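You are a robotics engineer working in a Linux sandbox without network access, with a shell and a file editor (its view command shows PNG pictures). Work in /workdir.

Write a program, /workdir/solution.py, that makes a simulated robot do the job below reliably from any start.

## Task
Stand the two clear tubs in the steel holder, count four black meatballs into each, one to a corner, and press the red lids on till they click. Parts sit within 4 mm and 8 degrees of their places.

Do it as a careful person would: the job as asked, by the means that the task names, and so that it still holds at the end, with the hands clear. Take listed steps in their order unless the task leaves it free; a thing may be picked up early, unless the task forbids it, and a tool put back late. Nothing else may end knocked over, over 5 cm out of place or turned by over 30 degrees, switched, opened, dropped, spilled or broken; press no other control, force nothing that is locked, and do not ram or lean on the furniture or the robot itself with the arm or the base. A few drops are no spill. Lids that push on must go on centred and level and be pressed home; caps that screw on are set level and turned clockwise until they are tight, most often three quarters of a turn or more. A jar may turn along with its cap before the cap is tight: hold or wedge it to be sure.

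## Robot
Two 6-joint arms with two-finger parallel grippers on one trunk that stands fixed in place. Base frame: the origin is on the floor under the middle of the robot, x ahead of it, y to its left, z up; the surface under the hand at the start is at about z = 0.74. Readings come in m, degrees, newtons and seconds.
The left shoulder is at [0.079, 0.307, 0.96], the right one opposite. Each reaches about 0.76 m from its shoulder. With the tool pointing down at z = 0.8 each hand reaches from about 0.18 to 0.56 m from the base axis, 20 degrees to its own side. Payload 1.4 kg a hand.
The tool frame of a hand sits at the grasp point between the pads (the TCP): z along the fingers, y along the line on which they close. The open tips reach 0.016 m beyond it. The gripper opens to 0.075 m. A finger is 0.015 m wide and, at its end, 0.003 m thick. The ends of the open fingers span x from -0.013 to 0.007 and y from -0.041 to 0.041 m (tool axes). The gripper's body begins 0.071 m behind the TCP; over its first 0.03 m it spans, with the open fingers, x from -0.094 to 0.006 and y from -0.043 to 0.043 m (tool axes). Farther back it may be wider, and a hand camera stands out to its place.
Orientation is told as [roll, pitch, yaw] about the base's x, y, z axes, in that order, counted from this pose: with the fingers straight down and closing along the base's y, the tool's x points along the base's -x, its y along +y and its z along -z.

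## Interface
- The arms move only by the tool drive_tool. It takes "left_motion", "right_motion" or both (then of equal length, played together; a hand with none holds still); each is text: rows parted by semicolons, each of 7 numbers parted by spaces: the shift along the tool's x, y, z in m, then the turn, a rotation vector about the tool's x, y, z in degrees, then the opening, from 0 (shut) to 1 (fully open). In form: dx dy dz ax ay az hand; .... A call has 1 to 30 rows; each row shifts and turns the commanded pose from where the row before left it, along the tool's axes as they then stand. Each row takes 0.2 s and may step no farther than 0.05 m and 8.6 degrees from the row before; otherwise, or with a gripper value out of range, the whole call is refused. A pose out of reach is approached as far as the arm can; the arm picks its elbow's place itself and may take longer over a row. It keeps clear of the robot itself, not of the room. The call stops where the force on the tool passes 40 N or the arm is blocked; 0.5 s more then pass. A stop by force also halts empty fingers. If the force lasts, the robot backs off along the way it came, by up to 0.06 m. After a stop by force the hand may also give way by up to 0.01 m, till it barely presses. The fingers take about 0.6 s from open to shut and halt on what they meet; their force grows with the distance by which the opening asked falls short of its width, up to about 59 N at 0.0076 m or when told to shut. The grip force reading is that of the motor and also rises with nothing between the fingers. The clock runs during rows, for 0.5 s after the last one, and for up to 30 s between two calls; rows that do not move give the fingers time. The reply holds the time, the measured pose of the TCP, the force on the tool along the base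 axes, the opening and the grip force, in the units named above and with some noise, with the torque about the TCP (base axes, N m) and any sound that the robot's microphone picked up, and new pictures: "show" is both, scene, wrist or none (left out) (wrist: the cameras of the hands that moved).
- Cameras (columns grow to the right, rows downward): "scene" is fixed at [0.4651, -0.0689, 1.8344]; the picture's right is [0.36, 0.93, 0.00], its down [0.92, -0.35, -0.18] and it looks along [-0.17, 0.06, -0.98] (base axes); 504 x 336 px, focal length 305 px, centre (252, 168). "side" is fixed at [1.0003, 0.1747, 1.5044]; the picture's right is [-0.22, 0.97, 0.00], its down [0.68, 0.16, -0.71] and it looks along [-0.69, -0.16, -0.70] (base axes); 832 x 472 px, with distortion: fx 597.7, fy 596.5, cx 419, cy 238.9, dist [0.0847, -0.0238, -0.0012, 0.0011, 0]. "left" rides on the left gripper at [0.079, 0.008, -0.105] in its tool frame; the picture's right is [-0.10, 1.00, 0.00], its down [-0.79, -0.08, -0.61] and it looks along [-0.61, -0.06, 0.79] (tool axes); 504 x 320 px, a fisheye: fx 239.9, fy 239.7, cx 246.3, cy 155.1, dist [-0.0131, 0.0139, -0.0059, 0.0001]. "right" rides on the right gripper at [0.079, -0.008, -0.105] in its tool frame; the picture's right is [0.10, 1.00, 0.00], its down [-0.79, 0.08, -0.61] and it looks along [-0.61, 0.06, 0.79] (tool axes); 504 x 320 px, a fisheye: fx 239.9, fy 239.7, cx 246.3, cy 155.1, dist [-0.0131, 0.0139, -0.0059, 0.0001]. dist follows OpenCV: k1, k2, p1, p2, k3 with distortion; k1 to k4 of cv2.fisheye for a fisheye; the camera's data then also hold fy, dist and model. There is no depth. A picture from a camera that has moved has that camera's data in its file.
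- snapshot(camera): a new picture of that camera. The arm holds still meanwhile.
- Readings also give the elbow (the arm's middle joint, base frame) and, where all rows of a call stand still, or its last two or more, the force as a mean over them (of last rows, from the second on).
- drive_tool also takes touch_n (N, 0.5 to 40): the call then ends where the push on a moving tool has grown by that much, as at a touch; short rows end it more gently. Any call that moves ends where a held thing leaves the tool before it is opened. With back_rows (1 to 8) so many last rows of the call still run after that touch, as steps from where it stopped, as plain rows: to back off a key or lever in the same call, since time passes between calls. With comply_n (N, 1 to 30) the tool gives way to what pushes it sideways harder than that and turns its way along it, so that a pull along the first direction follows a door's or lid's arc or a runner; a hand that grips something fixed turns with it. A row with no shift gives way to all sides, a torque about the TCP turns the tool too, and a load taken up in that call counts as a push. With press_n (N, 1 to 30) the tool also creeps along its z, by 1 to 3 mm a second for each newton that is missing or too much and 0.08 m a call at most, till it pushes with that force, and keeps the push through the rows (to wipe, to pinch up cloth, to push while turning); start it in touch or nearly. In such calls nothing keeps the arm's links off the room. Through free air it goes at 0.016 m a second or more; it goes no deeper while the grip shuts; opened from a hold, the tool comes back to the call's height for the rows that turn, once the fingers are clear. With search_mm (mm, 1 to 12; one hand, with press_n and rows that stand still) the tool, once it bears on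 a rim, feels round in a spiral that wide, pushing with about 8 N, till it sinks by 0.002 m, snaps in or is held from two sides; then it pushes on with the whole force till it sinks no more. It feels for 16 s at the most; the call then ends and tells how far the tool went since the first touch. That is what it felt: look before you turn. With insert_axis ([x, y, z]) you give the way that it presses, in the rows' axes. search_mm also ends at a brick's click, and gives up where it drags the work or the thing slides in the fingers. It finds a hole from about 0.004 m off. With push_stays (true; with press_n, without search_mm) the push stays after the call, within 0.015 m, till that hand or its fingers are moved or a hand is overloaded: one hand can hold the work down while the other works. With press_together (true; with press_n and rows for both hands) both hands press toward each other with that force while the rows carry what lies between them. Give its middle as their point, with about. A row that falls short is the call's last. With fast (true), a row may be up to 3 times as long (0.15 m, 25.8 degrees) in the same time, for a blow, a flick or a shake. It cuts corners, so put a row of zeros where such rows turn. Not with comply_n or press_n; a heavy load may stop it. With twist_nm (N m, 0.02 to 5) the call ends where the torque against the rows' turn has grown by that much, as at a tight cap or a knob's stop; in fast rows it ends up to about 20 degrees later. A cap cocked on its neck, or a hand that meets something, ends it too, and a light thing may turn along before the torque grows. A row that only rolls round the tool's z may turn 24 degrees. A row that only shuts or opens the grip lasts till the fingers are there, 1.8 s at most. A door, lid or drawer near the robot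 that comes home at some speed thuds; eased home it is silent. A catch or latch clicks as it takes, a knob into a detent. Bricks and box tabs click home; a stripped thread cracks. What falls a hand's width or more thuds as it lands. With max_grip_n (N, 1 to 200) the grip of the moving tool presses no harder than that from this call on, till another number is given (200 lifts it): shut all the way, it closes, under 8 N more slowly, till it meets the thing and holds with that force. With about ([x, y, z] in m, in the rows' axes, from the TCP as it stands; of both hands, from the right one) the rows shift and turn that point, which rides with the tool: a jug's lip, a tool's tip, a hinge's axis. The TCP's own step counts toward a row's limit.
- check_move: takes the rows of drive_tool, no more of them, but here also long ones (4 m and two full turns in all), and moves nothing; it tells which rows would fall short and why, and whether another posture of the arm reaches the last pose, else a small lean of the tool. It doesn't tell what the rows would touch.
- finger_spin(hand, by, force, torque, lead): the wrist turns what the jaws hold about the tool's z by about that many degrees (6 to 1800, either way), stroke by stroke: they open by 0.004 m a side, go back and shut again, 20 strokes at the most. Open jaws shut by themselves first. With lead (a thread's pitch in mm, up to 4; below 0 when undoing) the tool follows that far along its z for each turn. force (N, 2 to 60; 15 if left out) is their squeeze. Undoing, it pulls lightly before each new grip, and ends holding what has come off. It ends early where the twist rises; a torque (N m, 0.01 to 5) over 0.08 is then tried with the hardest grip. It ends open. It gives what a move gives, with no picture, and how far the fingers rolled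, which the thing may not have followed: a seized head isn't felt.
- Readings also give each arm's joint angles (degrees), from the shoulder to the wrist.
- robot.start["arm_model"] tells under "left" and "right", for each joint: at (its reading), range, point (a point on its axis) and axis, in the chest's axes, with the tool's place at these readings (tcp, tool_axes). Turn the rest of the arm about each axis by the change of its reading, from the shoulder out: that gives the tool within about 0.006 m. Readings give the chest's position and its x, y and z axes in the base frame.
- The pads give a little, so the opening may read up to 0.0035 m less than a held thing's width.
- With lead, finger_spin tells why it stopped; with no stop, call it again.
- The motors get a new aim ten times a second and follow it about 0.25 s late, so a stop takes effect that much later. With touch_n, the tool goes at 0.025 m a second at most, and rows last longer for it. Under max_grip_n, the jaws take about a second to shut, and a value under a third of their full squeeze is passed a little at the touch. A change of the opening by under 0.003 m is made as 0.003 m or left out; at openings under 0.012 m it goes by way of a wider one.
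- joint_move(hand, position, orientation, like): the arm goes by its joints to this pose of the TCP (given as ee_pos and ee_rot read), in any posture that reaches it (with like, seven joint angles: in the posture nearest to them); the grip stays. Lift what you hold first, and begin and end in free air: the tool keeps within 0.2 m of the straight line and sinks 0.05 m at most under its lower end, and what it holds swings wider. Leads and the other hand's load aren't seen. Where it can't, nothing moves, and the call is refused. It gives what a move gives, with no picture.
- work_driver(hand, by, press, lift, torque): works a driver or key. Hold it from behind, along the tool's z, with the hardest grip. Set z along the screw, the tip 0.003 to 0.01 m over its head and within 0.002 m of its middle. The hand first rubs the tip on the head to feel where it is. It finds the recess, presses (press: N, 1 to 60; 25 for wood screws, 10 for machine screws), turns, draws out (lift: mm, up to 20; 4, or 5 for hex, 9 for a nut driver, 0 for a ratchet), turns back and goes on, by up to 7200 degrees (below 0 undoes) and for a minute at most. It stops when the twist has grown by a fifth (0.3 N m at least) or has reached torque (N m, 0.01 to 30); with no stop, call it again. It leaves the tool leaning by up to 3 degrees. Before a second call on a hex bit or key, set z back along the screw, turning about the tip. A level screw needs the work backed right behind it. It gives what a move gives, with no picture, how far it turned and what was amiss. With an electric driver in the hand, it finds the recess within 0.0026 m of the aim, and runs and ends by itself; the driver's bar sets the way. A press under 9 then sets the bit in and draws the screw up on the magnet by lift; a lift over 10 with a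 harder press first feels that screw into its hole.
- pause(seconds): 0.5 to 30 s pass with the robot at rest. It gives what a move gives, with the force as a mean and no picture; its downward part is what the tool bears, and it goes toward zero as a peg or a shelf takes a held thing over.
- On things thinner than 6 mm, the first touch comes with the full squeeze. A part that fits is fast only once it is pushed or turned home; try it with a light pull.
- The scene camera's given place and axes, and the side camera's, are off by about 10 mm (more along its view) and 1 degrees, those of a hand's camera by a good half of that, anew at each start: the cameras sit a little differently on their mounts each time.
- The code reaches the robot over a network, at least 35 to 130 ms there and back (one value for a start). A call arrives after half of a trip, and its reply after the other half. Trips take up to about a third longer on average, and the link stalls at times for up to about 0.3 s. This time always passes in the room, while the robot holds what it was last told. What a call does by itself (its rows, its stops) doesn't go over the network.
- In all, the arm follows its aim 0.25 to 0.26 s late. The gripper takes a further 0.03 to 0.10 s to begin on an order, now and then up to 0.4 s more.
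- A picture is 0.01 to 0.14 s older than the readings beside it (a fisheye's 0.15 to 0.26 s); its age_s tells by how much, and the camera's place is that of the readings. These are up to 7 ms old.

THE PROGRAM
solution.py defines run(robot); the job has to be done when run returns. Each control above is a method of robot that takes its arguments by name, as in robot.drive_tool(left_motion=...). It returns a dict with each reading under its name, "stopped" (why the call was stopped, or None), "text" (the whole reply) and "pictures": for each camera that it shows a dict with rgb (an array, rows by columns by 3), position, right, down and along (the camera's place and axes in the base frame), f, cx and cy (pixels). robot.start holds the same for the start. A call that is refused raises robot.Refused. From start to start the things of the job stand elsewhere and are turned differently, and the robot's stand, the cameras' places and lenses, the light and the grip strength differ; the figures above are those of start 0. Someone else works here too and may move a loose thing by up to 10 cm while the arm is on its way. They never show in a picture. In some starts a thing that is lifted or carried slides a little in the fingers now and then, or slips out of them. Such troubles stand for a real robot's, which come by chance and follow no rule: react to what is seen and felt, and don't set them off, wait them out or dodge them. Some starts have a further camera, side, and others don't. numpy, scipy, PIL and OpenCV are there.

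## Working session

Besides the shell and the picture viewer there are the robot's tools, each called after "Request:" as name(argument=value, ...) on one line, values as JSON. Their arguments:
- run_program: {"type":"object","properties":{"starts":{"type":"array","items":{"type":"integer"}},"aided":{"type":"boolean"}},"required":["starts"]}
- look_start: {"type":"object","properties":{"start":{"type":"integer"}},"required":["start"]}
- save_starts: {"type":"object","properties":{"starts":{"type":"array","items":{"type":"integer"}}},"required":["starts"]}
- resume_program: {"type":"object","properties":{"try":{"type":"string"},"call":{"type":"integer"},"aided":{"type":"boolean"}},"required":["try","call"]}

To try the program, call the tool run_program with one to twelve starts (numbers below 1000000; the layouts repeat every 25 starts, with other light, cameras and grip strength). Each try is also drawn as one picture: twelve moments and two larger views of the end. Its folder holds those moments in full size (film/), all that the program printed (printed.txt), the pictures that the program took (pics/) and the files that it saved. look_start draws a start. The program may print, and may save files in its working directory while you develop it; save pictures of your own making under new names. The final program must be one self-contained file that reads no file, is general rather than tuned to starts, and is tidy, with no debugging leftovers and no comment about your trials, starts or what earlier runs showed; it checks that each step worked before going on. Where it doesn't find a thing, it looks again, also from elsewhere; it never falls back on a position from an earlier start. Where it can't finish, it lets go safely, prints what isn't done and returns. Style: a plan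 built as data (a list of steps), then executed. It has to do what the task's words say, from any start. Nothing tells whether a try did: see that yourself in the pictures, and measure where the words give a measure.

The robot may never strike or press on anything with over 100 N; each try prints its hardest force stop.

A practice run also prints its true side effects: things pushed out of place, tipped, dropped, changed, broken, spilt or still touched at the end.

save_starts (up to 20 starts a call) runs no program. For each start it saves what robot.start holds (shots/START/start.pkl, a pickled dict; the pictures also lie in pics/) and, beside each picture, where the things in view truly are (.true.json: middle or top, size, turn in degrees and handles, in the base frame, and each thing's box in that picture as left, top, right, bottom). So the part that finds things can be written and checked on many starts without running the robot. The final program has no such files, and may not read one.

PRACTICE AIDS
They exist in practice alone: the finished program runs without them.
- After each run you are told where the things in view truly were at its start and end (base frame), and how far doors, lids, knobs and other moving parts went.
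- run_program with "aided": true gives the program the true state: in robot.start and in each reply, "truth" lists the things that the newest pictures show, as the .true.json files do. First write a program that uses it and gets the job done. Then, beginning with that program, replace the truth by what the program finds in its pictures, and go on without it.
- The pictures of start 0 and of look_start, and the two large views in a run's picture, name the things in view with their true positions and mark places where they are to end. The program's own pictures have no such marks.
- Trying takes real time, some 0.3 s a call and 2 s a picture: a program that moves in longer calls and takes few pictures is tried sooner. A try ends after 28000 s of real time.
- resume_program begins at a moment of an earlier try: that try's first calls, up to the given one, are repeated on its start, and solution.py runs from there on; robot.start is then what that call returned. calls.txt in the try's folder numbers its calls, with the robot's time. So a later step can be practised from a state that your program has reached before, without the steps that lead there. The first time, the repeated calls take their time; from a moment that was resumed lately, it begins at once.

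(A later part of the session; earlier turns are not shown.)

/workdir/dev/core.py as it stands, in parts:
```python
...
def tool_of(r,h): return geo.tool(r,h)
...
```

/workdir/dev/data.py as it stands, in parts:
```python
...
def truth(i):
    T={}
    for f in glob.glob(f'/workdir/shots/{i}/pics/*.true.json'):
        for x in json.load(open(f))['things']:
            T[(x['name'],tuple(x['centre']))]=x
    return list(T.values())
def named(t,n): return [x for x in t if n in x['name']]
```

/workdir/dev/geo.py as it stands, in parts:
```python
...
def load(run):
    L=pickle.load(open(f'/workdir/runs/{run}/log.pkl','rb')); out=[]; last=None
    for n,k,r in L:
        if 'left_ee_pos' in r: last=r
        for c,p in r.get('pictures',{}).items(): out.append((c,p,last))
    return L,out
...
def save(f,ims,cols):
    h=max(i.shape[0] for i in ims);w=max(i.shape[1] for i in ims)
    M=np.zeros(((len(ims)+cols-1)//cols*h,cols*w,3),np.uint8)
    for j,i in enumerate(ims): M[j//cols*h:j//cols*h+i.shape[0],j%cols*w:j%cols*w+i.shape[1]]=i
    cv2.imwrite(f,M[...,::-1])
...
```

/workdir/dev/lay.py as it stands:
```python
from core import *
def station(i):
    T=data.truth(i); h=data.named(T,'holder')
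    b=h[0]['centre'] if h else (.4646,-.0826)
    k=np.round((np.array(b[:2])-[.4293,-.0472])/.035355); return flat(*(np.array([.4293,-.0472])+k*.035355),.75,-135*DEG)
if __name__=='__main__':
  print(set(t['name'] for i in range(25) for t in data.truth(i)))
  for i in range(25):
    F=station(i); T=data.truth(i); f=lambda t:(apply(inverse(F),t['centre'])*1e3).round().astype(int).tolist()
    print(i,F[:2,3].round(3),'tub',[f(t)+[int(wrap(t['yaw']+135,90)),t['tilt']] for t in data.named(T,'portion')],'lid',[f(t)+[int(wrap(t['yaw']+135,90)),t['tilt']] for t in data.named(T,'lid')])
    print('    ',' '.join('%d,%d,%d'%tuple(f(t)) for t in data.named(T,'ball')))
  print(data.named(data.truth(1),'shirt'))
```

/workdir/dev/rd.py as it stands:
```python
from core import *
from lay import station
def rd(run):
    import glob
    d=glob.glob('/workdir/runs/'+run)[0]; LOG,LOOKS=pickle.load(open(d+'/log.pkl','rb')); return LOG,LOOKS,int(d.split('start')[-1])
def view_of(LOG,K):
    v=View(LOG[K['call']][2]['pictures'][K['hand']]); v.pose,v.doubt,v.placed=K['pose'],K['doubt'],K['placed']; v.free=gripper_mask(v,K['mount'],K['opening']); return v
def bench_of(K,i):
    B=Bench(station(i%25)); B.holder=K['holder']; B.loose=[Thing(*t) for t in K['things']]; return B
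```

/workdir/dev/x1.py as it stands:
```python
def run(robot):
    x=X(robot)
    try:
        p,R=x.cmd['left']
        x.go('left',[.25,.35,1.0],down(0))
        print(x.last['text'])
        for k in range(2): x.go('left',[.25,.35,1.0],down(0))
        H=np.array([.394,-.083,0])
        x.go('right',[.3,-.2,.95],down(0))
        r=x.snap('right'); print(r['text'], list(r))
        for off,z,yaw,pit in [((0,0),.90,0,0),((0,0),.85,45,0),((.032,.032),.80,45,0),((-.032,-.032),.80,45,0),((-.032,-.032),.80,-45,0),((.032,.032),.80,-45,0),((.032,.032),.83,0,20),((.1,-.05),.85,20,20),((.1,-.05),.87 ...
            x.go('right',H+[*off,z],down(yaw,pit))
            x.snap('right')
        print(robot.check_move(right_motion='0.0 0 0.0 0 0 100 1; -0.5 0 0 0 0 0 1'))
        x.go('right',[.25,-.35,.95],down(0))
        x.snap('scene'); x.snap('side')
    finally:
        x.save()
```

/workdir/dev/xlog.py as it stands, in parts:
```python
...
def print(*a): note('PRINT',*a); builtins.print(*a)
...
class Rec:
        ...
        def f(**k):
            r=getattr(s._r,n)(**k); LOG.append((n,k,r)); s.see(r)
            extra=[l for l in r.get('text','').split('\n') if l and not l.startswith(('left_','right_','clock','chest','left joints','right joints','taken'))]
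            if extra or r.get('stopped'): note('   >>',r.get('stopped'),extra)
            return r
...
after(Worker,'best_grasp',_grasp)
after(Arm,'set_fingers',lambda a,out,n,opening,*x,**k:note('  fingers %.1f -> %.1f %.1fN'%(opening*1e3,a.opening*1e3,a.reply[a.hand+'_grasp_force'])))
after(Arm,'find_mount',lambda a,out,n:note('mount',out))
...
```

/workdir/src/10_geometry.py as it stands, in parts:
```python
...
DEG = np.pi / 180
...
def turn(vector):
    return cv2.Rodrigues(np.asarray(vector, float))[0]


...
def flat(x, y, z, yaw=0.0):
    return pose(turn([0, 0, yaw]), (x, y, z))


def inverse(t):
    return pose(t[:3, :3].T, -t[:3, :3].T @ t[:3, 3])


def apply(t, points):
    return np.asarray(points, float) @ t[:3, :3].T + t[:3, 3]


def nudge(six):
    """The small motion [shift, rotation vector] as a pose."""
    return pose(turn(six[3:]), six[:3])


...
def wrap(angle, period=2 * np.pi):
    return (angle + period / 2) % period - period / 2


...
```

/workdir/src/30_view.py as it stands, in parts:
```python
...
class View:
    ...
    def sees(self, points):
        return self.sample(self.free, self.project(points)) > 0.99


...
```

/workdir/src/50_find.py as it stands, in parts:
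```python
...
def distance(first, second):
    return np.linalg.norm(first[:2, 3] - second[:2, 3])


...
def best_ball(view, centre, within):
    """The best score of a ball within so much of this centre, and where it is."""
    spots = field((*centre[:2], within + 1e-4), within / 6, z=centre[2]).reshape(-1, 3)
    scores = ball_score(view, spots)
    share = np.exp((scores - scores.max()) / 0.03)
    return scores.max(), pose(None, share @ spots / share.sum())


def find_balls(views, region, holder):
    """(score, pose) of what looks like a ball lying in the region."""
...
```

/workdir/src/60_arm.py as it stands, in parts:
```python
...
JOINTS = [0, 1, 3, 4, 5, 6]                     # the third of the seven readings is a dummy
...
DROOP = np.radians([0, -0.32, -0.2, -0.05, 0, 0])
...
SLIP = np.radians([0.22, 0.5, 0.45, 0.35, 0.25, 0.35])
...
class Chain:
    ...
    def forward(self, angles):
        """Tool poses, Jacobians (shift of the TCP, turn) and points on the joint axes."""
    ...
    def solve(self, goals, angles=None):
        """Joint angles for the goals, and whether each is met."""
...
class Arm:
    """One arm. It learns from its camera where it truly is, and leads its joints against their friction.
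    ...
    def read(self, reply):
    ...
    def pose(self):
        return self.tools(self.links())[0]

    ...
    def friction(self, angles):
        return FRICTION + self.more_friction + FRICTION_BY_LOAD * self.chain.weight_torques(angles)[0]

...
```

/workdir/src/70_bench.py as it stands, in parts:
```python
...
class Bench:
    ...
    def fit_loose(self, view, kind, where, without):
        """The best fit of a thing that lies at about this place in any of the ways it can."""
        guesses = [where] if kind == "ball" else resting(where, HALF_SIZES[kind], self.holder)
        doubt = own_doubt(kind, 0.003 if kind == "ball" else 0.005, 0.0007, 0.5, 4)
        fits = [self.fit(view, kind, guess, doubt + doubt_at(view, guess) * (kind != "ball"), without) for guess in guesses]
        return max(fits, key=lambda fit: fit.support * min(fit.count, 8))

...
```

View /tmp/a.png

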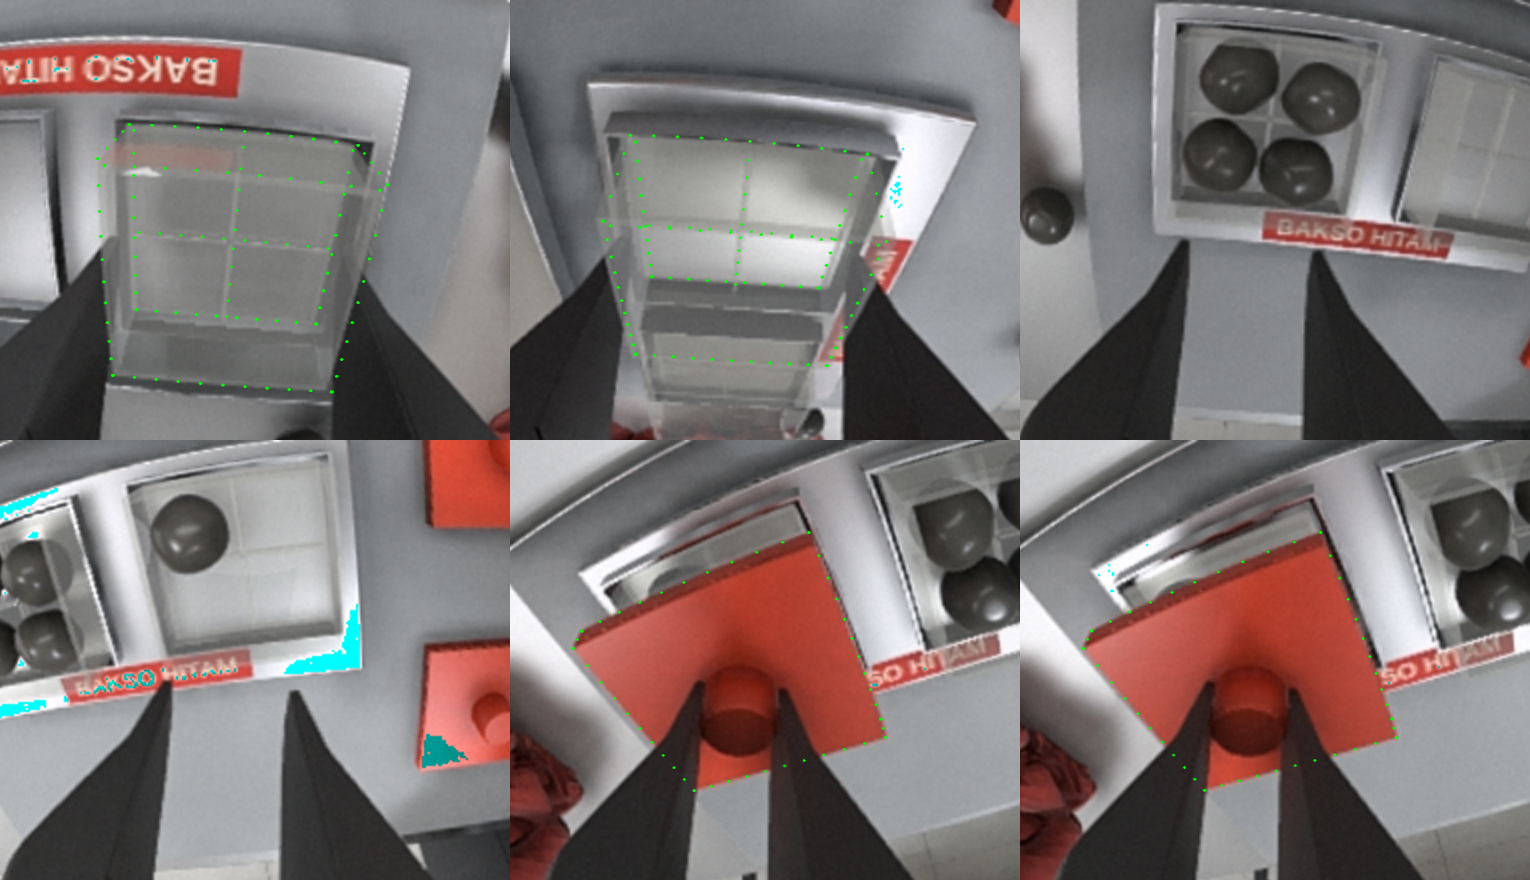

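```bash
cd /workdir/dev; python - <<'E'
from rd import *
import json
print(json.load(open('/workdir/shots/0/pics/000_scene.true.json')).keys(), [data.named(data.truth(16),n)[0] for n in('ball','portion','holder','lid')])
LOG,LOOKS,i=rd('008*'); ims=[]
for K in LOOKS:
    if K['call'] in(110,153,151): 
        v=view_of(LOG,K); B=bench_of(K,i); im=np.clip(v.rgb,0,255).astype(np.uint8).copy(); im[v.free==0,2]=120
        for t in K['truth']:
            if 'ball' in t[0] and t[1][2]<.018 and np.linalg.norm(v.eye-t[1])<.25:
                s,w=best_ball(v,t[1],.004); f=B.fit_loose(v,'ball',w,min(B.loose,key=lambda x:distance(x.pose,w))); print(K['call'],t[1]*1e3,'%.2f'%s,w[:3,3]*1e3,f.support,f.count,v.sees(t[1]),[(round(a,2),(b[:3,3]*1e3).round()) for a,b in find_balls([v],(*t[1][:2],.04),B.holder)])
        ims.append(im)
save('/tmp/a.png',ims,3)
E
```

```text
dict_keys(['time_s', 'things']) [{'name': 'boiled meatball', 'centre': [0.569, -0.066, 0.764], 'size': [0.028, 0.028, 0.026], 'yaw': -20.0, 'tilt': 0, 'foot_top_z': [0.751, 0.777]}, {'name': 'portion tub', 'centre': [0.418, 0.103, 0.767], 'size': [0.067, 0.067, 0.034], 'yaw': 137.0, 'tilt': 0, 'foot_top_z': [0.75, 0.784], 'box': [188, 104, 253, 167]}, {'name': 'tub holder', 'centre': [0.429, -0.047, 0.759], 'size': [0.19, 0.105, 0.018], 'yaw': -135.0, 'tilt': 0, 'foot_top_z': [0.75, 0.768], 'box': [82, 90, 198, 182]}, {'name': 'tub lid', 'centre': [0.257, -0.104, 0.762], 'size': [0.072, 0.072, 0.025], 'yaw': -135.0, 'tilt': 0, 'foot_top_z': [0.75, 0.775], 'box': [44, 18, 106, 98]}]
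110 [-85.49 112.08  14.  ] 0.78 [-83.28 109.05  14.  ] 0.8907042584534592 10 True [(np.float64(0.75), array([-85., 108.,  14.]))]
110 [-149.84  -47.02    3.  ] 0.46 [-146.04  -48.58    3.  ] 0.0 0 True [(np.float64(0.81), array([-143.,  -48.,    3.]))]
151 [-66.4  167.94  14.  ] 0.58 [-66.58 167.65  14.  ] 0.5618498818191754 10 True [(np.float64(0.58), array([-67., 168.,  14.]))]
153 [-66.4  167.94  14.  ] 0.67 [-63.97 170.34  14.  ] 0.8974379969856554 8 True [(np.float64(0.85), array([-62., 175.,  14.]))]
```

View /tmp/a.png

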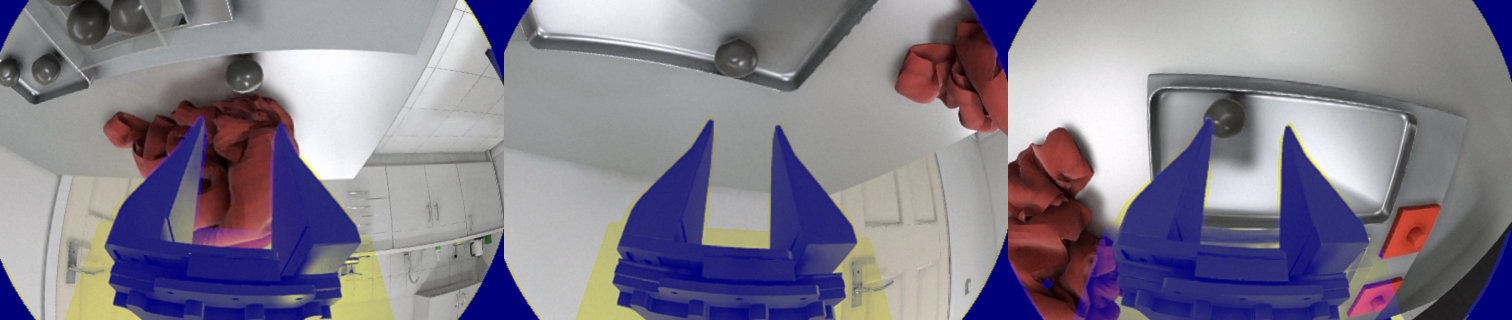

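```bash
cd /workdir/dev; python - <<'E'
from rd import *
LOG,LOOKS,i=rd('008*'); F=station(16)
class R: start=LOG[0][2]
A=Arm(R,'right'); print(np.degrees(A.chain.low),np.degrees(A.chain.high))
for c in range(150,158): print(c,LOG[c][0],LOG[c][2].get('right_joint angles'),LOG[c][2].get('right_wrist_force'),[l for l in LOG[c][2]['text'].split('\n') if not l.startswith(('left','right','chest','clock'))])
q=np.array([r['right_joint angles'] for n,k,r in LOG if 'right_joint angles' in r]); print(np.sort(q[:,3])[:20])
for c,(n,k,r) in enumerate(LOG):
    if k.get('max_grip_n')==200 and c>50 and c<172 and LOG[c-1][2]['right_gripper_width']<.03:
        out=[]
        for d in(c-1,c,c+1,c+2):
            T=LOG[d][2].get('truth') or []; tb=[apply(inverse(F),t['centre']) for t in T if 'portion' in t['name']]; B=[apply(inverse(F),t['centre']) for t in T if 'ball' in t['name']]
            out.append(len(T))
        print(c,out,LOG[c-1][2]['right_gripper_width'])
E
grep -n "travel\|glide" ../runs/008_start16/notes.txt | awk -F'[][]' '{print $0}' | python -c "
import sys,re,numpy as np
T=[];G=[]
for l in sys.stdin:
    v=re.findall(r'\[([-0-9. ]+)\]',l)
    if 'travel' in l: T.append([float(x) for x in v[-1].split()])
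    else: G.append([float(x) for x in v[1].split()])
print(np.percentile(np.abs(T),[50,90,100],axis=0).round(2)); print(np.percentile(np.abs(G),[50,90,100],axis=0).round(2))"; grep " trim" ../runs/008_start16/notes.txt | awk '{print $3,$4}' | sort | uniq -c | tr '\n' ' '
```

```text
[-148.    -88.     21.77  -88.      2.   -118.  ] [173. 118. 175.  88. 178. 118.]
150 drive_tool [33.5, 51.2, 0.0, 63.2, 67.1, 89.9, -15.4] [-5.0, -2.5, -0.3] []
151 drive_tool [22.2, 73.2, 0.0, 23.4, 64.7, 111.9, 44.4] [0.3, 0.5, 0.8] []
152 drive_tool [22.2, 73.2, 0.0, 23.4, 64.7, 112.1, 44.9] [0.0, 0.6, 0.9] []
153 drive_tool [28.5, 75.7, 0.0, 27.9, 75.3, 108.7, -111.9] [-1.2, -1.3, 0.6] []
154 drive_tool [-44.3, 4.0, 0.0, 92.0, 84.8, 87.7, -62.8] [2.8, -1.1, 1.4] []
155 snapshot None None ['taken']
156 snapshot None None ['taken']
157 drive_tool [29.5, 71.7, 0.0, 32.0, 71.0, 109.3, -112.1] [-5.3, -2.2, 0.0] []
[21.  23.4 23.4 26.4 27.9 29.3 32.  32.  32.2 32.3 32.8 34.7 35.6 36.5 36.5 36.5 36.6 36.8 38.1 38.3]
58 [15, 15, 15, 15] 0.027
70 [15, 15, 15, 15] 0.0255
84 [15, 15, 15, 15] 0.0267
95 [15, 15, 15, 15] 0.027
106 [15, 15, 15, 15] 0.0255
134 [15, 15, 15, 15] 0.0278
148 [15, 15, 15, 15] 0.0275
170 [15, 15, 15, 15] 0.0267
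[[0.1  0.3  0.35 0.2  0.1  0.1 ]
 [0.3  1.4  1.93 0.53 0.3  0.3 ]
 [2.6  1.6  3.3  1.8  1.7  1.1 ]]
[[ 1.2   0.7   0.9   0.1   0.2   0.1 ]
 [ 3.6   1.54  4.54  0.3   0.9   0.22]
 [18.2   5.8  21.3   1.3   4.    0.4 ]]
     20 0 True      11 1 True       3 2 True       1 3 False       1 3 True       3 4 True       4 6 True       2 7 False       1 7 True 
```

```bash
cd /workdir/dev; cat > cmd.py <<'E'
from rd import *
from scipy.optimize import least_squares
def commands(LOG,hand,stop=10**9):
    class R: start=LOG[0][2]
    A=Arm(R,hand); T=A.chain.forward(A.angles)[0][0]; out=[]
    for c,(n,k,r) in enumerate(LOG):
        if n!='drive_tool' or hand+'_motion' not in k: continue
        if r['stopped'] or c>stop: break
        for row in k[hand+'_motion'].split(';'):
            v=np.array(row.split(),float); T=T@pose(turn(v[3:6]*DEG),v[:3])
        A.read(r); out.append((c,T,A.angles.copy(),np.linalg.norm(A.chain.forward(np.radians(r[hand+'_joint angles'])[JOINTS])[0][0][:3,3]-A.told[:3,3])))
    return A,out
if __name__=='__main__':
    LOG,LOOKS,i=rd('008*'); A,O=commands(LOG,'right',180); print('fk',np.percentile([o[3] for o in O],[50,90,100])*1e3)
    A.chain.low[2]=15*DEG
    def lags(e): 
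        E=pose(None,[.4,-.1,.8])@nudge(e)@pose(None,[-.4,.1,-.8])
        return np.array([A.chain.solve((E@T)[None],q)[0][0]-q for c,T,q,_ in O])
    Q=np.array([o[2] for o in O]); FR=np.array([A.friction(q) for q in Q])
    res=lambda e:((np.abs(lags(e)-DROOP)-FR)/SLIP)[Q[:,2]>40*DEG].ravel()
    e=least_squares(res,np.zeros(6),loss='cauchy',x_scale=1e-3,diff_step=None,max_nfev=8).x; print(e*U); L=lags(e)
    for o,l,f in zip(O,L,FR):
        if o[2][2]<37*DEG or 149<o[0]<160: print(o[0],np.degrees(o[2][2]).round(),(l-DROOP)/DEG,(l-DROOP)/f)
E
OMP_NUM_THREADS=1 python cmd.py; sed -n '/^\[157\]/,/^\[170\]/p' ../runs/008_start16/notes.txt | grep "trim\|glide\|travel" | cut -c1-150
```

```text
fk [0.38 0.66 1.04]
[ 0.48  0.04  0.34  0.06 -0.07  0.1 ]
28 37.0 [ 0.28  2.66 -2.15  1.51  0.92 -0.6 ] [ 0.85  1.38 -2.07  1.35  1.04 -0.7 ]
29 37.0 [ 0.26  2.64 -2.16  1.51  0.92 -0.6 ] [ 0.8   1.37 -2.08  1.35  1.05 -0.7 ]
30 26.0 [-0.26  0.69  1.65  0.    0.64 -0.58] [-0.79  0.36  1.59  0.    0.73 -0.68]
80 32.0 [ 0.08  2.04 -1.16  0.96 -0.72  0.57] [ 0.25  1.05 -1.06  0.86 -0.82  0.67]
85 36.0 [-0.23  1.81 -1.73  1.84  0.69  0.49] [-0.71  0.93 -1.59  1.64  0.79  0.58]
86 35.0 [ 0.37 -1.33 -0.98  1.33 -0.9  -0.82] [ 1.12 -0.7  -0.91  1.19 -1.02 -0.97]
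87 33.0 [ 0.31 -1.71  0.92 -0.26 -0.81 -0.72] [ 0.95 -0.89  0.86 -0.23 -0.92 -0.85]
111 21.0 [-0.07  1.08  2.25  0.21 -0.76 -0.74] [-0.21  0.54  2.01  0.19 -0.86 -0.87]
150 63.0 [-0.13  2.38 -1.82  1.56  0.87 -0.76] [-0.38  1.34 -1.76  1.4   0.99 -0.89]
151 23.0 [-0.24  1.93  0.37 -0.69  1.04  0.96] [-0.72  0.97  0.33 -0.61  1.18  1.13]
152 23.0 [-0.22  1.9   0.35 -0.68  0.83  0.46] [-0.68  0.95  0.31 -0.61  0.95  0.54]
153 28.0 [ 0.39  1.86 -0.46  0.83 -0.9  -0.77] [ 1.19  0.95 -0.43  0.74 -1.03 -0.9 ]
154 92.0 [-0.09 -1.02  1.3   0.95 -0.74  0.88] [-0.28 -0.89  1.24  0.85 -0.84  1.04]
157 32.0 [ 0.1   2.11 -1.19 -1.03  1.09 -0.69] [ 0.31  1.08 -1.1  -0.92  1.23 -0.81]
158 32.0 [-0.21  2.51 -1.71 -0.32 -0.75 -0.35] [-0.64  1.27 -1.58 -0.29 -0.85 -0.41]
159 32.0 [-0.15  1.92 -1.17  1.84 -0.82  0.67] [-0.44  0.97 -1.09  1.64 -0.94  0.78]
160 36.0 [ 0.42  2.78 -0.41 -0.11  0.93 -0.72] [ 1.26  1.41 -0.38 -0.1   1.06 -0.85]
161 37.0 [ 0.48  1.84 -0.92  0.24  0.97 -0.48] [ 1.45  0.93 -0.85  0.21  1.1  -0.57]
162 37.0 [ 0.46  1.71 -0.72  0.15  0.98 -0.38] [ 1.4   0.87 -0.67  0.13  1.11 -0.45]
163 29.0 [-0.2  -1.82 -1.11  1.63 -1.    0.75] [-0.6  -0.92 -1.02  1.46 -1.13  0.88]
[157]   travel 1 [-66, 160, 78] [-0.5  1.5 -3.   1.6 -0.2  0.1]
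[158]   glide [ 2.2 -1.1 -2.8 -0.4 -0.5 -0.3] F [ 3.5 -1.3  0.5]
[159]   trim 1 True [ 0.8 -0.7 -1.3  0.1 -0.4  0.1]
[160]   glide [-2.8  0.1  1.2 -0.   0.4  0.1] F [0.6 0.6 1.1]
[161]   trim 1 True [ 0.6 -1.3  1.7 -0.7 -0.5  0. ]
[163]   glide [ 4.4 -2.3 -5.8 -0.6 -1.1  0.1] F [-1.2  0.3 -1.1]
[164]   travel 1 [68, 26, 82] [ 0.2 -0.1  0.2 -0.9  0.1  0.3]
[165]   glide [-3.4  1.5  1.1  0.3  0.9 -0. ] F [-0.5 -1.5  1.4]
[169]   trim 4 True [-0.2  0.1  1.4 -0.1  0.1 -0.1]
```

```bash
cd /workdir/dev; cat > drops.py <<'E'
from rd import *
def incell(T,near):
    tb=min((t for t in T if 'portion' in t['name']),key=lambda t:np.linalg.norm(np.subtract(t['centre'],near)),default=None)
    if not tb: return None,[]
    F=flat(*tb['centre'][:2],tb['centre'][2]-.0168,(wrap(tb['yaw']+135,90)-135)*DEG)
    return F,[(apply(inverse(F),t['centre'])*1e3,t) for t in T if 'ball' in t['name'] and np.abs(apply(inverse(F),t['centre'])[:2]).max()<.035]
def drops(run):
    LOG,LOOKS,i=rd(run); out=[]
    for c,(n,k,r) in enumerate(LOG):
        h='right' if 'right_motion' in k else 'left'
        if k.get('max_grip_n')==200 and .022<LOG[c-1][2].get(h+'_gripper_width',0)<.0305 and LOG[c-1][2][h+'_grasp_force']>3:
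            F,B=incell(LOG[c-1][2].get('truth') or [],r[h+'_ee_pos'])
            B=[b for b in B if b[0][2]>30]
            if not B: continue
            p=B[0][0]; S=[]
            for d in(0,1,2):
                A=incell(LOG[c+d][2]['truth'],r[h+'_ee_pos'])[1]; S.append(min(A,key=lambda b:np.linalg.norm(b[0][:2]-p[:2])) if A else (np.zeros(3),{'tilt':0}))
            R=F[:3,:3].T@tool_of(r,h)[:3,:3]; s=np.sign(p[:2])
            out.append((i,c,p*[*s,1],[x[0]*[*s,1] for x in S],R[:2,1]*s,np.degrees(np.arccos(-R[2,2])),B[0][1]['tilt'],S[-1][1]['tilt'],r[h+'_gripper_width']-LOG[c-1][2][h+'_gripper_width']))
    return out
if __name__=='__main__':
    np.set_printoptions(precision=1)
    for o in drops(sys.argv[1]): print(o[1],o[2],'->',*o[3],'y',o[4],'lean %d'%o[5],o[6],o[7])
E
python drops.py '008*'
```

```text
58 [17.  15.6 44.8] -> [12.  17.7 14.8] [12.  17.7 14.8] [12.  17.7 14.8] y [-0.1 -1. ] lean 18 19 42
70 [13.4 17.7 47.8] -> [11.3 18.4 14.8] [11.3 18.4 14.8] [11.3 18.4 14.8] y [0.1 1. ] lean 8 10 0
84 [17.  14.1 43.8] -> [18.4 14.1 14.8] [18.4 14.1 14.8] [18.4 14.1 14.8] y [-0.1  1. ] lean 9 10 0
95 [13.4 17.7 47.8] -> [16.1 12.3 14.8] [16.1 12.3 14.8] [16.1 12.3 14.8] y [ 1.  -0.2] lean 0 0 43
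106 [16.3 13.4 44.8] -> [16.3 13.4 14.8] [16.3 13.4 14.8] [16.3 13.4 14.8] y [-1.  -0.2] lean 1 1 0
134 [16.3 16.3 51.8] -> [13.  16.7 14.8] [13.  16.7 14.8] [13.  16.7 14.8] y [-0.7  0.8] lean 12 40 52
148 [17.4 15.2 39.8] -> [12.  14.8 14.8] [12.  14.8 14.8] [12.  14.8 14.8] y [-0.1  1. ] lean 1 79 56
170 [15.6 15.6 45.8] -> [15.6 17.  15.8] [15.6 17.  15.8] [15.6 17.  15.8] y [1.  0.1] lean 1 21 26
```

```bash
cd /workdir; wc -l src/*.py dev/*.py; cat src/10_geometry.py src/20_sizes.py src/30_view.py
```

```text
    89 src/10_geometry.py
    30 src/20_sizes.py
   224 src/30_view.py
   143 src/40_models.py
   208 src/50_find.py
   316 src/60_arm.py
   191 src/70_bench.py
   108 src/80_moves.py
   383 src/90_job.py
    33 dev/arm_err.py
    27 dev/cache.py
    23 dev/cmd.py
    57 dev/core.py
     9 dev/data.py
    23 dev/drops.py
    31 dev/fit0.py
    34 dev/fit_fingers.py
    17 dev/fit_shelf.py
    37 dev/fit_station.py
    28 dev/fit_tub.py
    20 dev/fric.py
    60 dev/geo.py
    18 dev/jt.py
    17 dev/jt2.py
    13 dev/jt3.py
    12 dev/jt4.py
    12 dev/lay.py
    12 dev/lint.py
    14 dev/p4.py
    15 dev/p5.py
    28 dev/poses.py
     9 dev/rd.py
    16 dev/t_ball.py
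    14 dev/t_ball2.py
    36 dev/t_ball3.py
    17 dev/t_ball4.py
    23 dev/t_find.py
    23 dev/t_stock.py
    17 dev/t_tub.py
    16 dev/t_tub2.py
     9 dev/v1.py
     9 dev/v2.py
     8 dev/v3.py
    10 dev/v4.py
    10 dev/v5.py
    18 dev/x1.py
    28 dev/x2.py
    64 dev/x3.py
    27 dev/x4.py
    17 dev/xhead.py
    39 dev/xlib.py
    68 dev/xlog.py
  2710 total
import itertools
from collections import namedtuple

import cv2
import numpy as np
from scipy import ndimage
from scipy.spatial.transform import Rotation

DEG = np.pi / 180
UP = np.array([0.0, 0.0, 1.0])
TOOL_DOWN = np.diag([-1.0, 1.0, -1.0])


# ---------------------------------------------------------------- rigid motions

def pose(rot=None, at=(0, 0, 0)):
    out = np.eye(4)
    if rot is not None:
        out[:3, :3] = rot
    out[:3, 3] = at
    return out


def turn(vector):
    return cv2.Rodrigues(np.asarray(vector, float))[0]


def turn_of(rot):
    return Rotation.from_matrix(rot).as_rotvec()


def flat(x, y, z, yaw=0.0):
    return pose(turn([0, 0, yaw]), (x, y, z))


def inverse(t):
    return pose(t[:3, :3].T, -t[:3, :3].T @ t[:3, 3])


def apply(t, points):
    return np.asarray(points, float) @ t[:3, :3].T + t[:3, 3]


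def nudge(six):
    """The small motion [shift, rotation vector] as a pose."""
    return pose(turn(six[3:]), six[:3])


def six_of(t):
    return np.r_[t[:3, 3], turn_of(t[:3, :3])]


def carry_over(t):
    """Maps a small motion given in the axes of frame t to the same motion in the outer frame."""
    rot = t[:3, :3]
    return np.block([[rot, np.cross(t[:3, 3], rot.T).T], [np.zeros((3, 3)), rot]])


def spread(shift, rise, tilt, yaw):
    """Covariance of a small motion; metres and degrees."""
    return np.diag(np.square([shift, shift, rise, tilt * DEG, tilt * DEG, yaw * DEG]))


def yaw_of(t):
    return np.arctan2(t[1, 0], t[0, 0])


def tilt_of(t):
    return np.arccos(np.clip(t[2, 2], -1, 1))


def wrap(angle, period=2 * np.pi):
    return (angle + period / 2) % period - period / 2


def unit(v):
    return v / (np.linalg.norm(v, axis=-1, keepdims=True) + 1e-12)


def proper(axes):
    """The rotation whose columns are nearest to the three given axes."""
    u, _, vt = np.linalg.svd(np.array(axes, float).T)
    return u @ vt


def square(cx, cy, half_x, half_y, z):
    return np.array([[cx + sx * half_x, cy + sy * half_y, z] for sx, sy in ((1, -1), (1, 1), (-1, 1), (-1, -1))])


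# ---------------------------------------------------------------- sizes of the things, in metres
# The station frame lies on the board under the middle of the holder as it is first seen: x along the holder,
# y from its label to the tray. Rectangles are given as middle x, y and half sizes.

TABLE_HEIGHT = 0.74
BOARD_THICKNESS = 0.010
BOARD = (0.0405, 0.0075, 0.170, 0.190)
TRAY = (-0.0104, 0.1335, 0.1135, 0.0576)
TRAY_RIM, TRAY_WALL, TRAY_FLOOR = 0.0163, 0.007, 0.001
PLATE = (0.0, 0.0, 0.095, 0.0525)
PLATE_TOP = 0.0076
LABEL = (0.0, -0.0423, 0.0451, 0.0075)
POCKETS = ((-0.0485, 0.0082), (0.0485, 0.0082))
POCKET_OUTER, POCKET_INNER, POCKET_RIM = 0.038, 0.036, 0.018
WORK_RANGE = 0.36                               # how far from the middle of the board things are looked for

# A tub's and a lid's frame lies in the middle of its underside, a ball's in its centre.
TUB_HALF, TUB_HEIGHT, TUB_WALL, TUB_RIB = 0.0338, 0.0336, 0.0016, 0.0038
LID_HALF, LID_PLATE, LID_HEIGHT, KNOB_RADIUS = 0.036, 0.0088, 0.0247, 0.011
BALL_RADIUS, BALL_REST = 0.0137, 0.013
CORNERS = tuple((sx * 0.016, sy * 0.016) for sx, sy in ((-1, 1), (1, -1), (-1, -1), (1, 1)))

# A finger's outline in tool axes, y counted outward from its pad: front edge from the tip up, then the back edge.
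FINGER_FRONT = np.array([[6.0, 2.3, 16.0], [6.1, 7.3, -12.0], [6.0, 23.6, -50.9], [6.0, 25.5, -64.0]]) / 1000
FINGER_BACK = np.array([[-5.6, 0.0, 16.0], [-56.2, 2.3, -42.5]]) / 1000
RACK = np.array([[7.6, -33.0, -64.6], [8.1, -11.5, -64.7]]) / 1000
FULL_OPENING = 0.075
SHELF = (0.05, 0.0, 0.125, 0.43), 0.81, 0.872   # the beam that carries the arms, in the base frame


# ---------------------------------------------------------------- pictures

class View:
    """One picture: its lens, the image channels that the fits use, and where the camera is believed to be."""

    def __init__(self, picture):
        self.focal = np.array([picture["f"], picture.get("fy", picture["f"])], float)
        self.centre = np.array([picture["cx"], picture["cy"]], float) - 0.5
        self.dist = np.array(picture.get("dist", np.zeros(5)), float)
        self.fisheye = picture.get("model") == "fisheye"
        self.told = pose(proper([picture["right"], picture["down"], picture["along"]]), picture["position"])
        self.pose = self.told
        self.doubt = spread(0.012, 0.02, 1.3, 1.3)
        rgb = np.asarray(picture["rgb"], np.float32)
        grey = rgb[(rgb.min(2) > 0.6 * rgb.max(2)) & (rgb.min(2) > 40) & (rgb.max(2) < 245)]
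        cast = np.median(grey / grey.mean(1, keepdims=True), 0) if len(grey) else np.ones(3, np.float32)
        self.rgb = rgb / cast
        logs = np.log(self.rgb + 16)
        self.light, self.value = self.rgb.mean(2), self.rgb.max(2)
        self.red = self.rgb[..., 0] - self.rgb[..., 1:].mean(2)
        self.tint = (logs[..., 0] + logs[..., 1]) / 2 - logs[..., 2]
        height, width = self.light.shape
        self.grid = np.stack(np.meshgrid(np.arange(width), np.arange(height)), -1).astype(float)
        self.lens = np.ones((height, width), np.float32)
        if self.fisheye:
            rim = cv2.blur(self.value, (3, 3)) < 9
            rim &= np.linalg.norm(self.grid - self.centre, axis=-1) > 0.9 * self.focal[0]
            self.lens[ndimage.binary_dilation(rim, iterations=5)] = 0
        self.free = self.lens

    @property
    def eye(self):
        return self.pose[:3, 3]

    def pixels(self, points):
        """Pixels of points given in the camera's frame."""
        xy, z, k = points[..., :2], points[..., 2:], self.dist
        if self.fisheye:
            radius = np.linalg.norm(xy, axis=-1, keepdims=True) + 1e-12
            angle = np.arctan2(radius, z)
            a2 = np.minimum(angle, 1.4) ** 2
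            plane = xy / radius * angle * (1 + a2 * (k[0] + a2 * (k[1] + a2 * (k[2] + a2 * k[3]))))
        else:
            plane = xy / np.maximum(z, 1e-3)
            r2 = np.minimum((plane ** 2).sum(-1, keepdims=True), 1.5)
            slant = plane @ k[[3, 2]]
            plane = plane * (1 + r2 * (k[0] + r2 * (k[1] + r2 * k[4])) + 2 * slant[..., None]) + r2 * k[[3, 2]]
        return plane * self.focal + self.centre

    def project(self, points):
        return self.pixels(apply(inverse(self.pose), points))

    def rays(self, pixels):
        """Unit rays through pixels, in the camera's frame."""
        def undistorted(uv):
            plane = (uv - self.centre) / self.focal
            if not self.fisheye:
                return unit(np.concatenate([plane, np.ones_like(plane[..., :1])], -1))
            angle = np.linalg.norm(plane, axis=-1, keepdims=True)
            return np.concatenate([unit(plane) * np.sin(angle), np.cos(angle)], -1)

        guess = pixels = np.asarray(pixels, float)
        for _ in range(4):
            guess = guess + pixels - self.pixels(undistorted(guess))
        return undistorted(guess)

    def on_plane(self, pixels, z):
        rays = self.rays(pixels) @ self.pose[:3, :3].T
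        return self.eye + rays * (z - self.eye[2]) / np.minimum(rays[..., 2:], -1e-3)

    @staticmethod
    def sample(image, pixels):
        rows = np.asarray(pixels, np.float32).reshape(-1, 2)
        padded = np.zeros((-(-len(rows) // 256) * 256, 2), np.float32)
        padded[:len(rows)] = np.clip(rows, -9, 9999)
        got = cv2.remap(image, padded.reshape(-1, 256, 2), None, cv2.INTER_LINEAR)
        return got.reshape(len(padded), -1)[:len(rows)].reshape(np.shape(pixels)[:-1] + image.shape[2:])

    def sees(self, points):
        return self.sample(self.free, self.project(points)) > 0.99


# ---------------------------------------------------------------- fitting edge models to a picture

# An edge runs from a to b. Its cue names how it shows; inside is a point on the side where the cue is high.
Edge = namedtuple("Edge", "a b cue inside weight", defaults=(None, 1.0))
Fit = namedtuple("Fit", "pose doubt info pull support count score")

# cue: image channel, profile, sign (0: either way round), the contrast that counts as half sure
CUES = {"step": ("light", "slope", 0, 0.10), "red": ("red", "slope", 1, 0.15), "dark": ("value", "slope", -1, 0.15),
        "tint": ("tint", "slope", 1, 0.02), "dim": ("light", "slope", 0, 0.04), "line": ("light", "ridge", 1, 0.03),
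        "rib": ("tint", "ridge", 1, 0.008)}
PROFILE_STEP = 0.5


def ring(corners, cue, inside=None, weight=1.0):
    return [Edge(a, b, cue, inside, weight) for a, b in zip(corners, np.roll(corners, -1, 0))]


def box_outline(low, high, eye, cue, weight=1.0):
    """The edges that make the silhouette of a box seen from eye."""
    ends, middle, edges = np.array([low, high], float), (np.array(low) + high) / 2, []
    facing = np.array([eye < ends[0], eye > ends[1]])
    for axis, i, j in itertools.product(range(3), (0, 1), (0, 1)):
        u, v = (axis + 1) % 3, (axis + 2) % 3
        if facing[i, u] != facing[j, v]:
            line = ends.copy()
            line[:, u], line[:, v] = ends[i, u], ends[j, v]
            edges.append(Edge(line[0], line[1], cue, middle, weight))
    return edges


def hidden(points, eye, boxes):
    """Which points lie behind any of the boxes (frame, low, high), seen from eye."""
    out = np.zeros(points.shape[:-1], bool)
    for frame, low, high in boxes:
        back = inverse(frame)
        start = apply(back, points)
        way = apply(back, eye) - start + 1e-12
        near, far = (np.add(low, 2e-4) - start) / way, (np.subtract(high, 2e-4) - start) / way
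        leave = np.maximum(near, far).min(-1)
        out |= (np.minimum(near, far).max(-1) < leave) & (leave > 0)
    return out


def cut_up(view, edges, seen, boxes, mask):
    """Cuts edges into pieces of some 14 pixels; returns the clear pieces' points and the edge of each."""
    pieces, owners = [], []
    for index, edge in enumerate(edges):
        line = view.pixels(apply(seen, np.linspace(edge.a, edge.b, 3)))
        length = min(np.linalg.norm(np.diff(line, axis=0), axis=1).sum(), 420)
        if length > 7:
            count = max(1, round(length / 14))
            along = np.linspace(2 / length, 1 - 2 / length, 7 * count).reshape(count, 7, 1)
            pieces.append(edge.a + along * (np.array(edge.b) - edge.a))
            owners += [index] * count
    if not pieces:
        return np.zeros((0, 7, 3)), np.zeros(0, int)
    pieces = np.concatenate(pieces)
    clear = view.sample(mask, view.pixels(apply(seen, pieces))) > 0.99
    clear &= ~hidden(pieces, inverse(seen)[:3, 3], boxes)
    keep = clear.all(1)
    return pieces[keep], np.array(owners)[keep]


def edge_peaks(view, edges, pieces, owners, seen, doubt, mask):
    """For each piece: how a small motion shifts it across itself, and where and how strongly its cue shows nearby."""
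    uv = view.pixels(apply(seen, pieces))
    middle = pieces[:, 3]
    normal = unit(uv[:, -1] - uv[:, 0]) @ np.array([[0, 1.0], [-1, 0]])
    inside = np.array([p if edges[o].inside is None else edges[o].inside for p, o in zip(middle, owners)])
    towards = view.pixels(apply(seen, middle + 0.05 * (inside - middle))) - uv[:, 3]
    normal *= np.where((towards * normal).sum(1) < 0, -1, 1)[:, None]
    motions = np.concatenate([np.broadcast_to(np.eye(3), (len(middle), 3, 3)), np.cross(np.eye(3), middle[:, None])], 1)
    moved = view.pixels(apply(seen, middle[:, None] + 1e-5 * motions)) - uv[:, 3:4]
    slope = (moved * normal[:, None]).sum(-1) / 1e-5
    reach = np.clip(3 * np.sqrt(np.einsum("ni,ij,nj->n", slope, doubt, slope)), 0, 28) + 2.5
    offsets = np.arange(-np.ceil(reach.max()) - 3, np.ceil(reach.max()) + 3.1, PROFILE_STEP)
    spots = uv[:, :, None] + offsets[:, None] * normal[:, None, None]
    usable = ndimage.minimum_filter1d(view.sample(mask, spots).min(1), 7, axis=1) > 0.5
    usable &= np.abs(offsets) <= reach[:, None]
    response = np.zeros(usable.shape)
    cues = np.array([edges[o].cue for o in owners])
    for cue in set(cues):
        channel, profile, sign, half = CUES[cue]
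        across = view.sample(getattr(view, channel), spots[cues == cue]).mean(1)
        if profile == "slope":
            found = 6.5 * ndimage.gaussian_filter1d(across, 1.5 if channel in ("light", "value") else 2.0, axis=1, order=1)
        else:
            found = ndimage.gaussian_filter1d(across, 1.2, axis=1) - ndimage.gaussian_filter1d(across, 5.0, axis=1)
        if channel != "tint":
            found /= ndimage.uniform_filter1d(view.sample(view.light, spots[cues == cue, 3]), 15, axis=1) + 25
        response[cues == cue] = (found * sign if sign else np.abs(found)) / half
    left, mid, right = response[:, :-2], response[:, 1:-1], response[:, 2:]
    height = np.where((mid > left) & (mid >= right) & usable[:, 1:-1], np.maximum(mid, 0), 0)
    where = offsets[1:-1] + PROFILE_STEP * (left - right) / np.minimum(2 * (left - 2 * mid + right), -1e-9)
    best = np.argsort(-height, axis=1)[:, :5]
    height, where = np.take_along_axis(height, best, 1), np.take_along_axis(where, best, 1)
    strength = height ** 2 / (1 + height ** 2) * (0.4 + 0.6 * height / (height[:, :1] + 1e-9))
    return slope, np.where(height > 0, where, 0), strength


def best_motion(slope, where, strength, weight, doubt, home, tries):
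    """The likeliest small motion, by annealed soft matching from many starting points drawn from the prior."""
    prior = np.linalg.inv(doubt)
    motion = home + np.random.default_rng(0).standard_normal((tries, 6)) @ np.linalg.cholesky(doubt).T
    motion[0] = 0
    outer = (slope[:, :, None] * slope[:, None]).reshape(-1, 36)
    for blur in (4.0, 3.0, 2.2, 1.6, 1.2, 0.9, 0.7, 0.7, 0.7)[0 if tries > 1 else 4:]:
        match = 12 * strength * np.exp(-0.5 * ((where - (motion @ slope.T)[..., None]) / blur) ** 2)
        total = match.sum(-1)
        share = match / (1 + total[..., None]) * weight[:, None] / blur ** 2
        info, pull = (share.sum(-1) @ outer).reshape(-1, 6, 6), (share * where).sum(-1) @ slope
        score = np.log1p(total) @ weight - 0.5 * np.einsum("si,ij,sj->s", motion - home, prior, motion - home)
        motion = np.linalg.solve(info + prior, (pull + prior @ home)[..., None])[..., 0]
    best = score.argmax()
    support = np.average(total[best] / (1 + total[best]), weights=weight)
    return motion[best], info[best], pull[best], support, score[best]


def fit_edges(view, model, seen, doubt, boxes=(), mask=None, tries=60):
    """Fits a rigid model to a picture.

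    model(eye) lists its edges, seen is its guessed pose in the camera's frame and doubt the covariance of that
    guess, in the model's axes. The result's info and pull are what the picture alone says of a motion from the guess.
    """
    mask = view.free if mask is None else mask
    now, window, fit = seen, doubt, Fit(seen, doubt, np.zeros((6, 6)), np.zeros(6), 0.0, 0, 0.0)
    for starts in (tries, tries // 4 + 1, 1):
        edges = model(inverse(now)[:3, 3])
        pieces, owners = cut_up(view, edges, now, boxes, mask)
        if len(pieces) < 3:
            break
        weight = np.array([edges[o].weight for o in owners])
        peaks = edge_peaks(view, edges, pieces, owners, now, window, mask)
        gone = six_of(inverse(seen) @ now)
        motion, info, pull, support, score = best_motion(*peaks, weight, doubt, -gone, starts)
        now = now @ nudge(motion)
        after = np.linalg.inv(np.linalg.inv(doubt) + info)
        window = after * 4 + window / 8
        fit = Fit(now, after, info, pull + info @ gone, support, len(pieces), score)
    return fit
```

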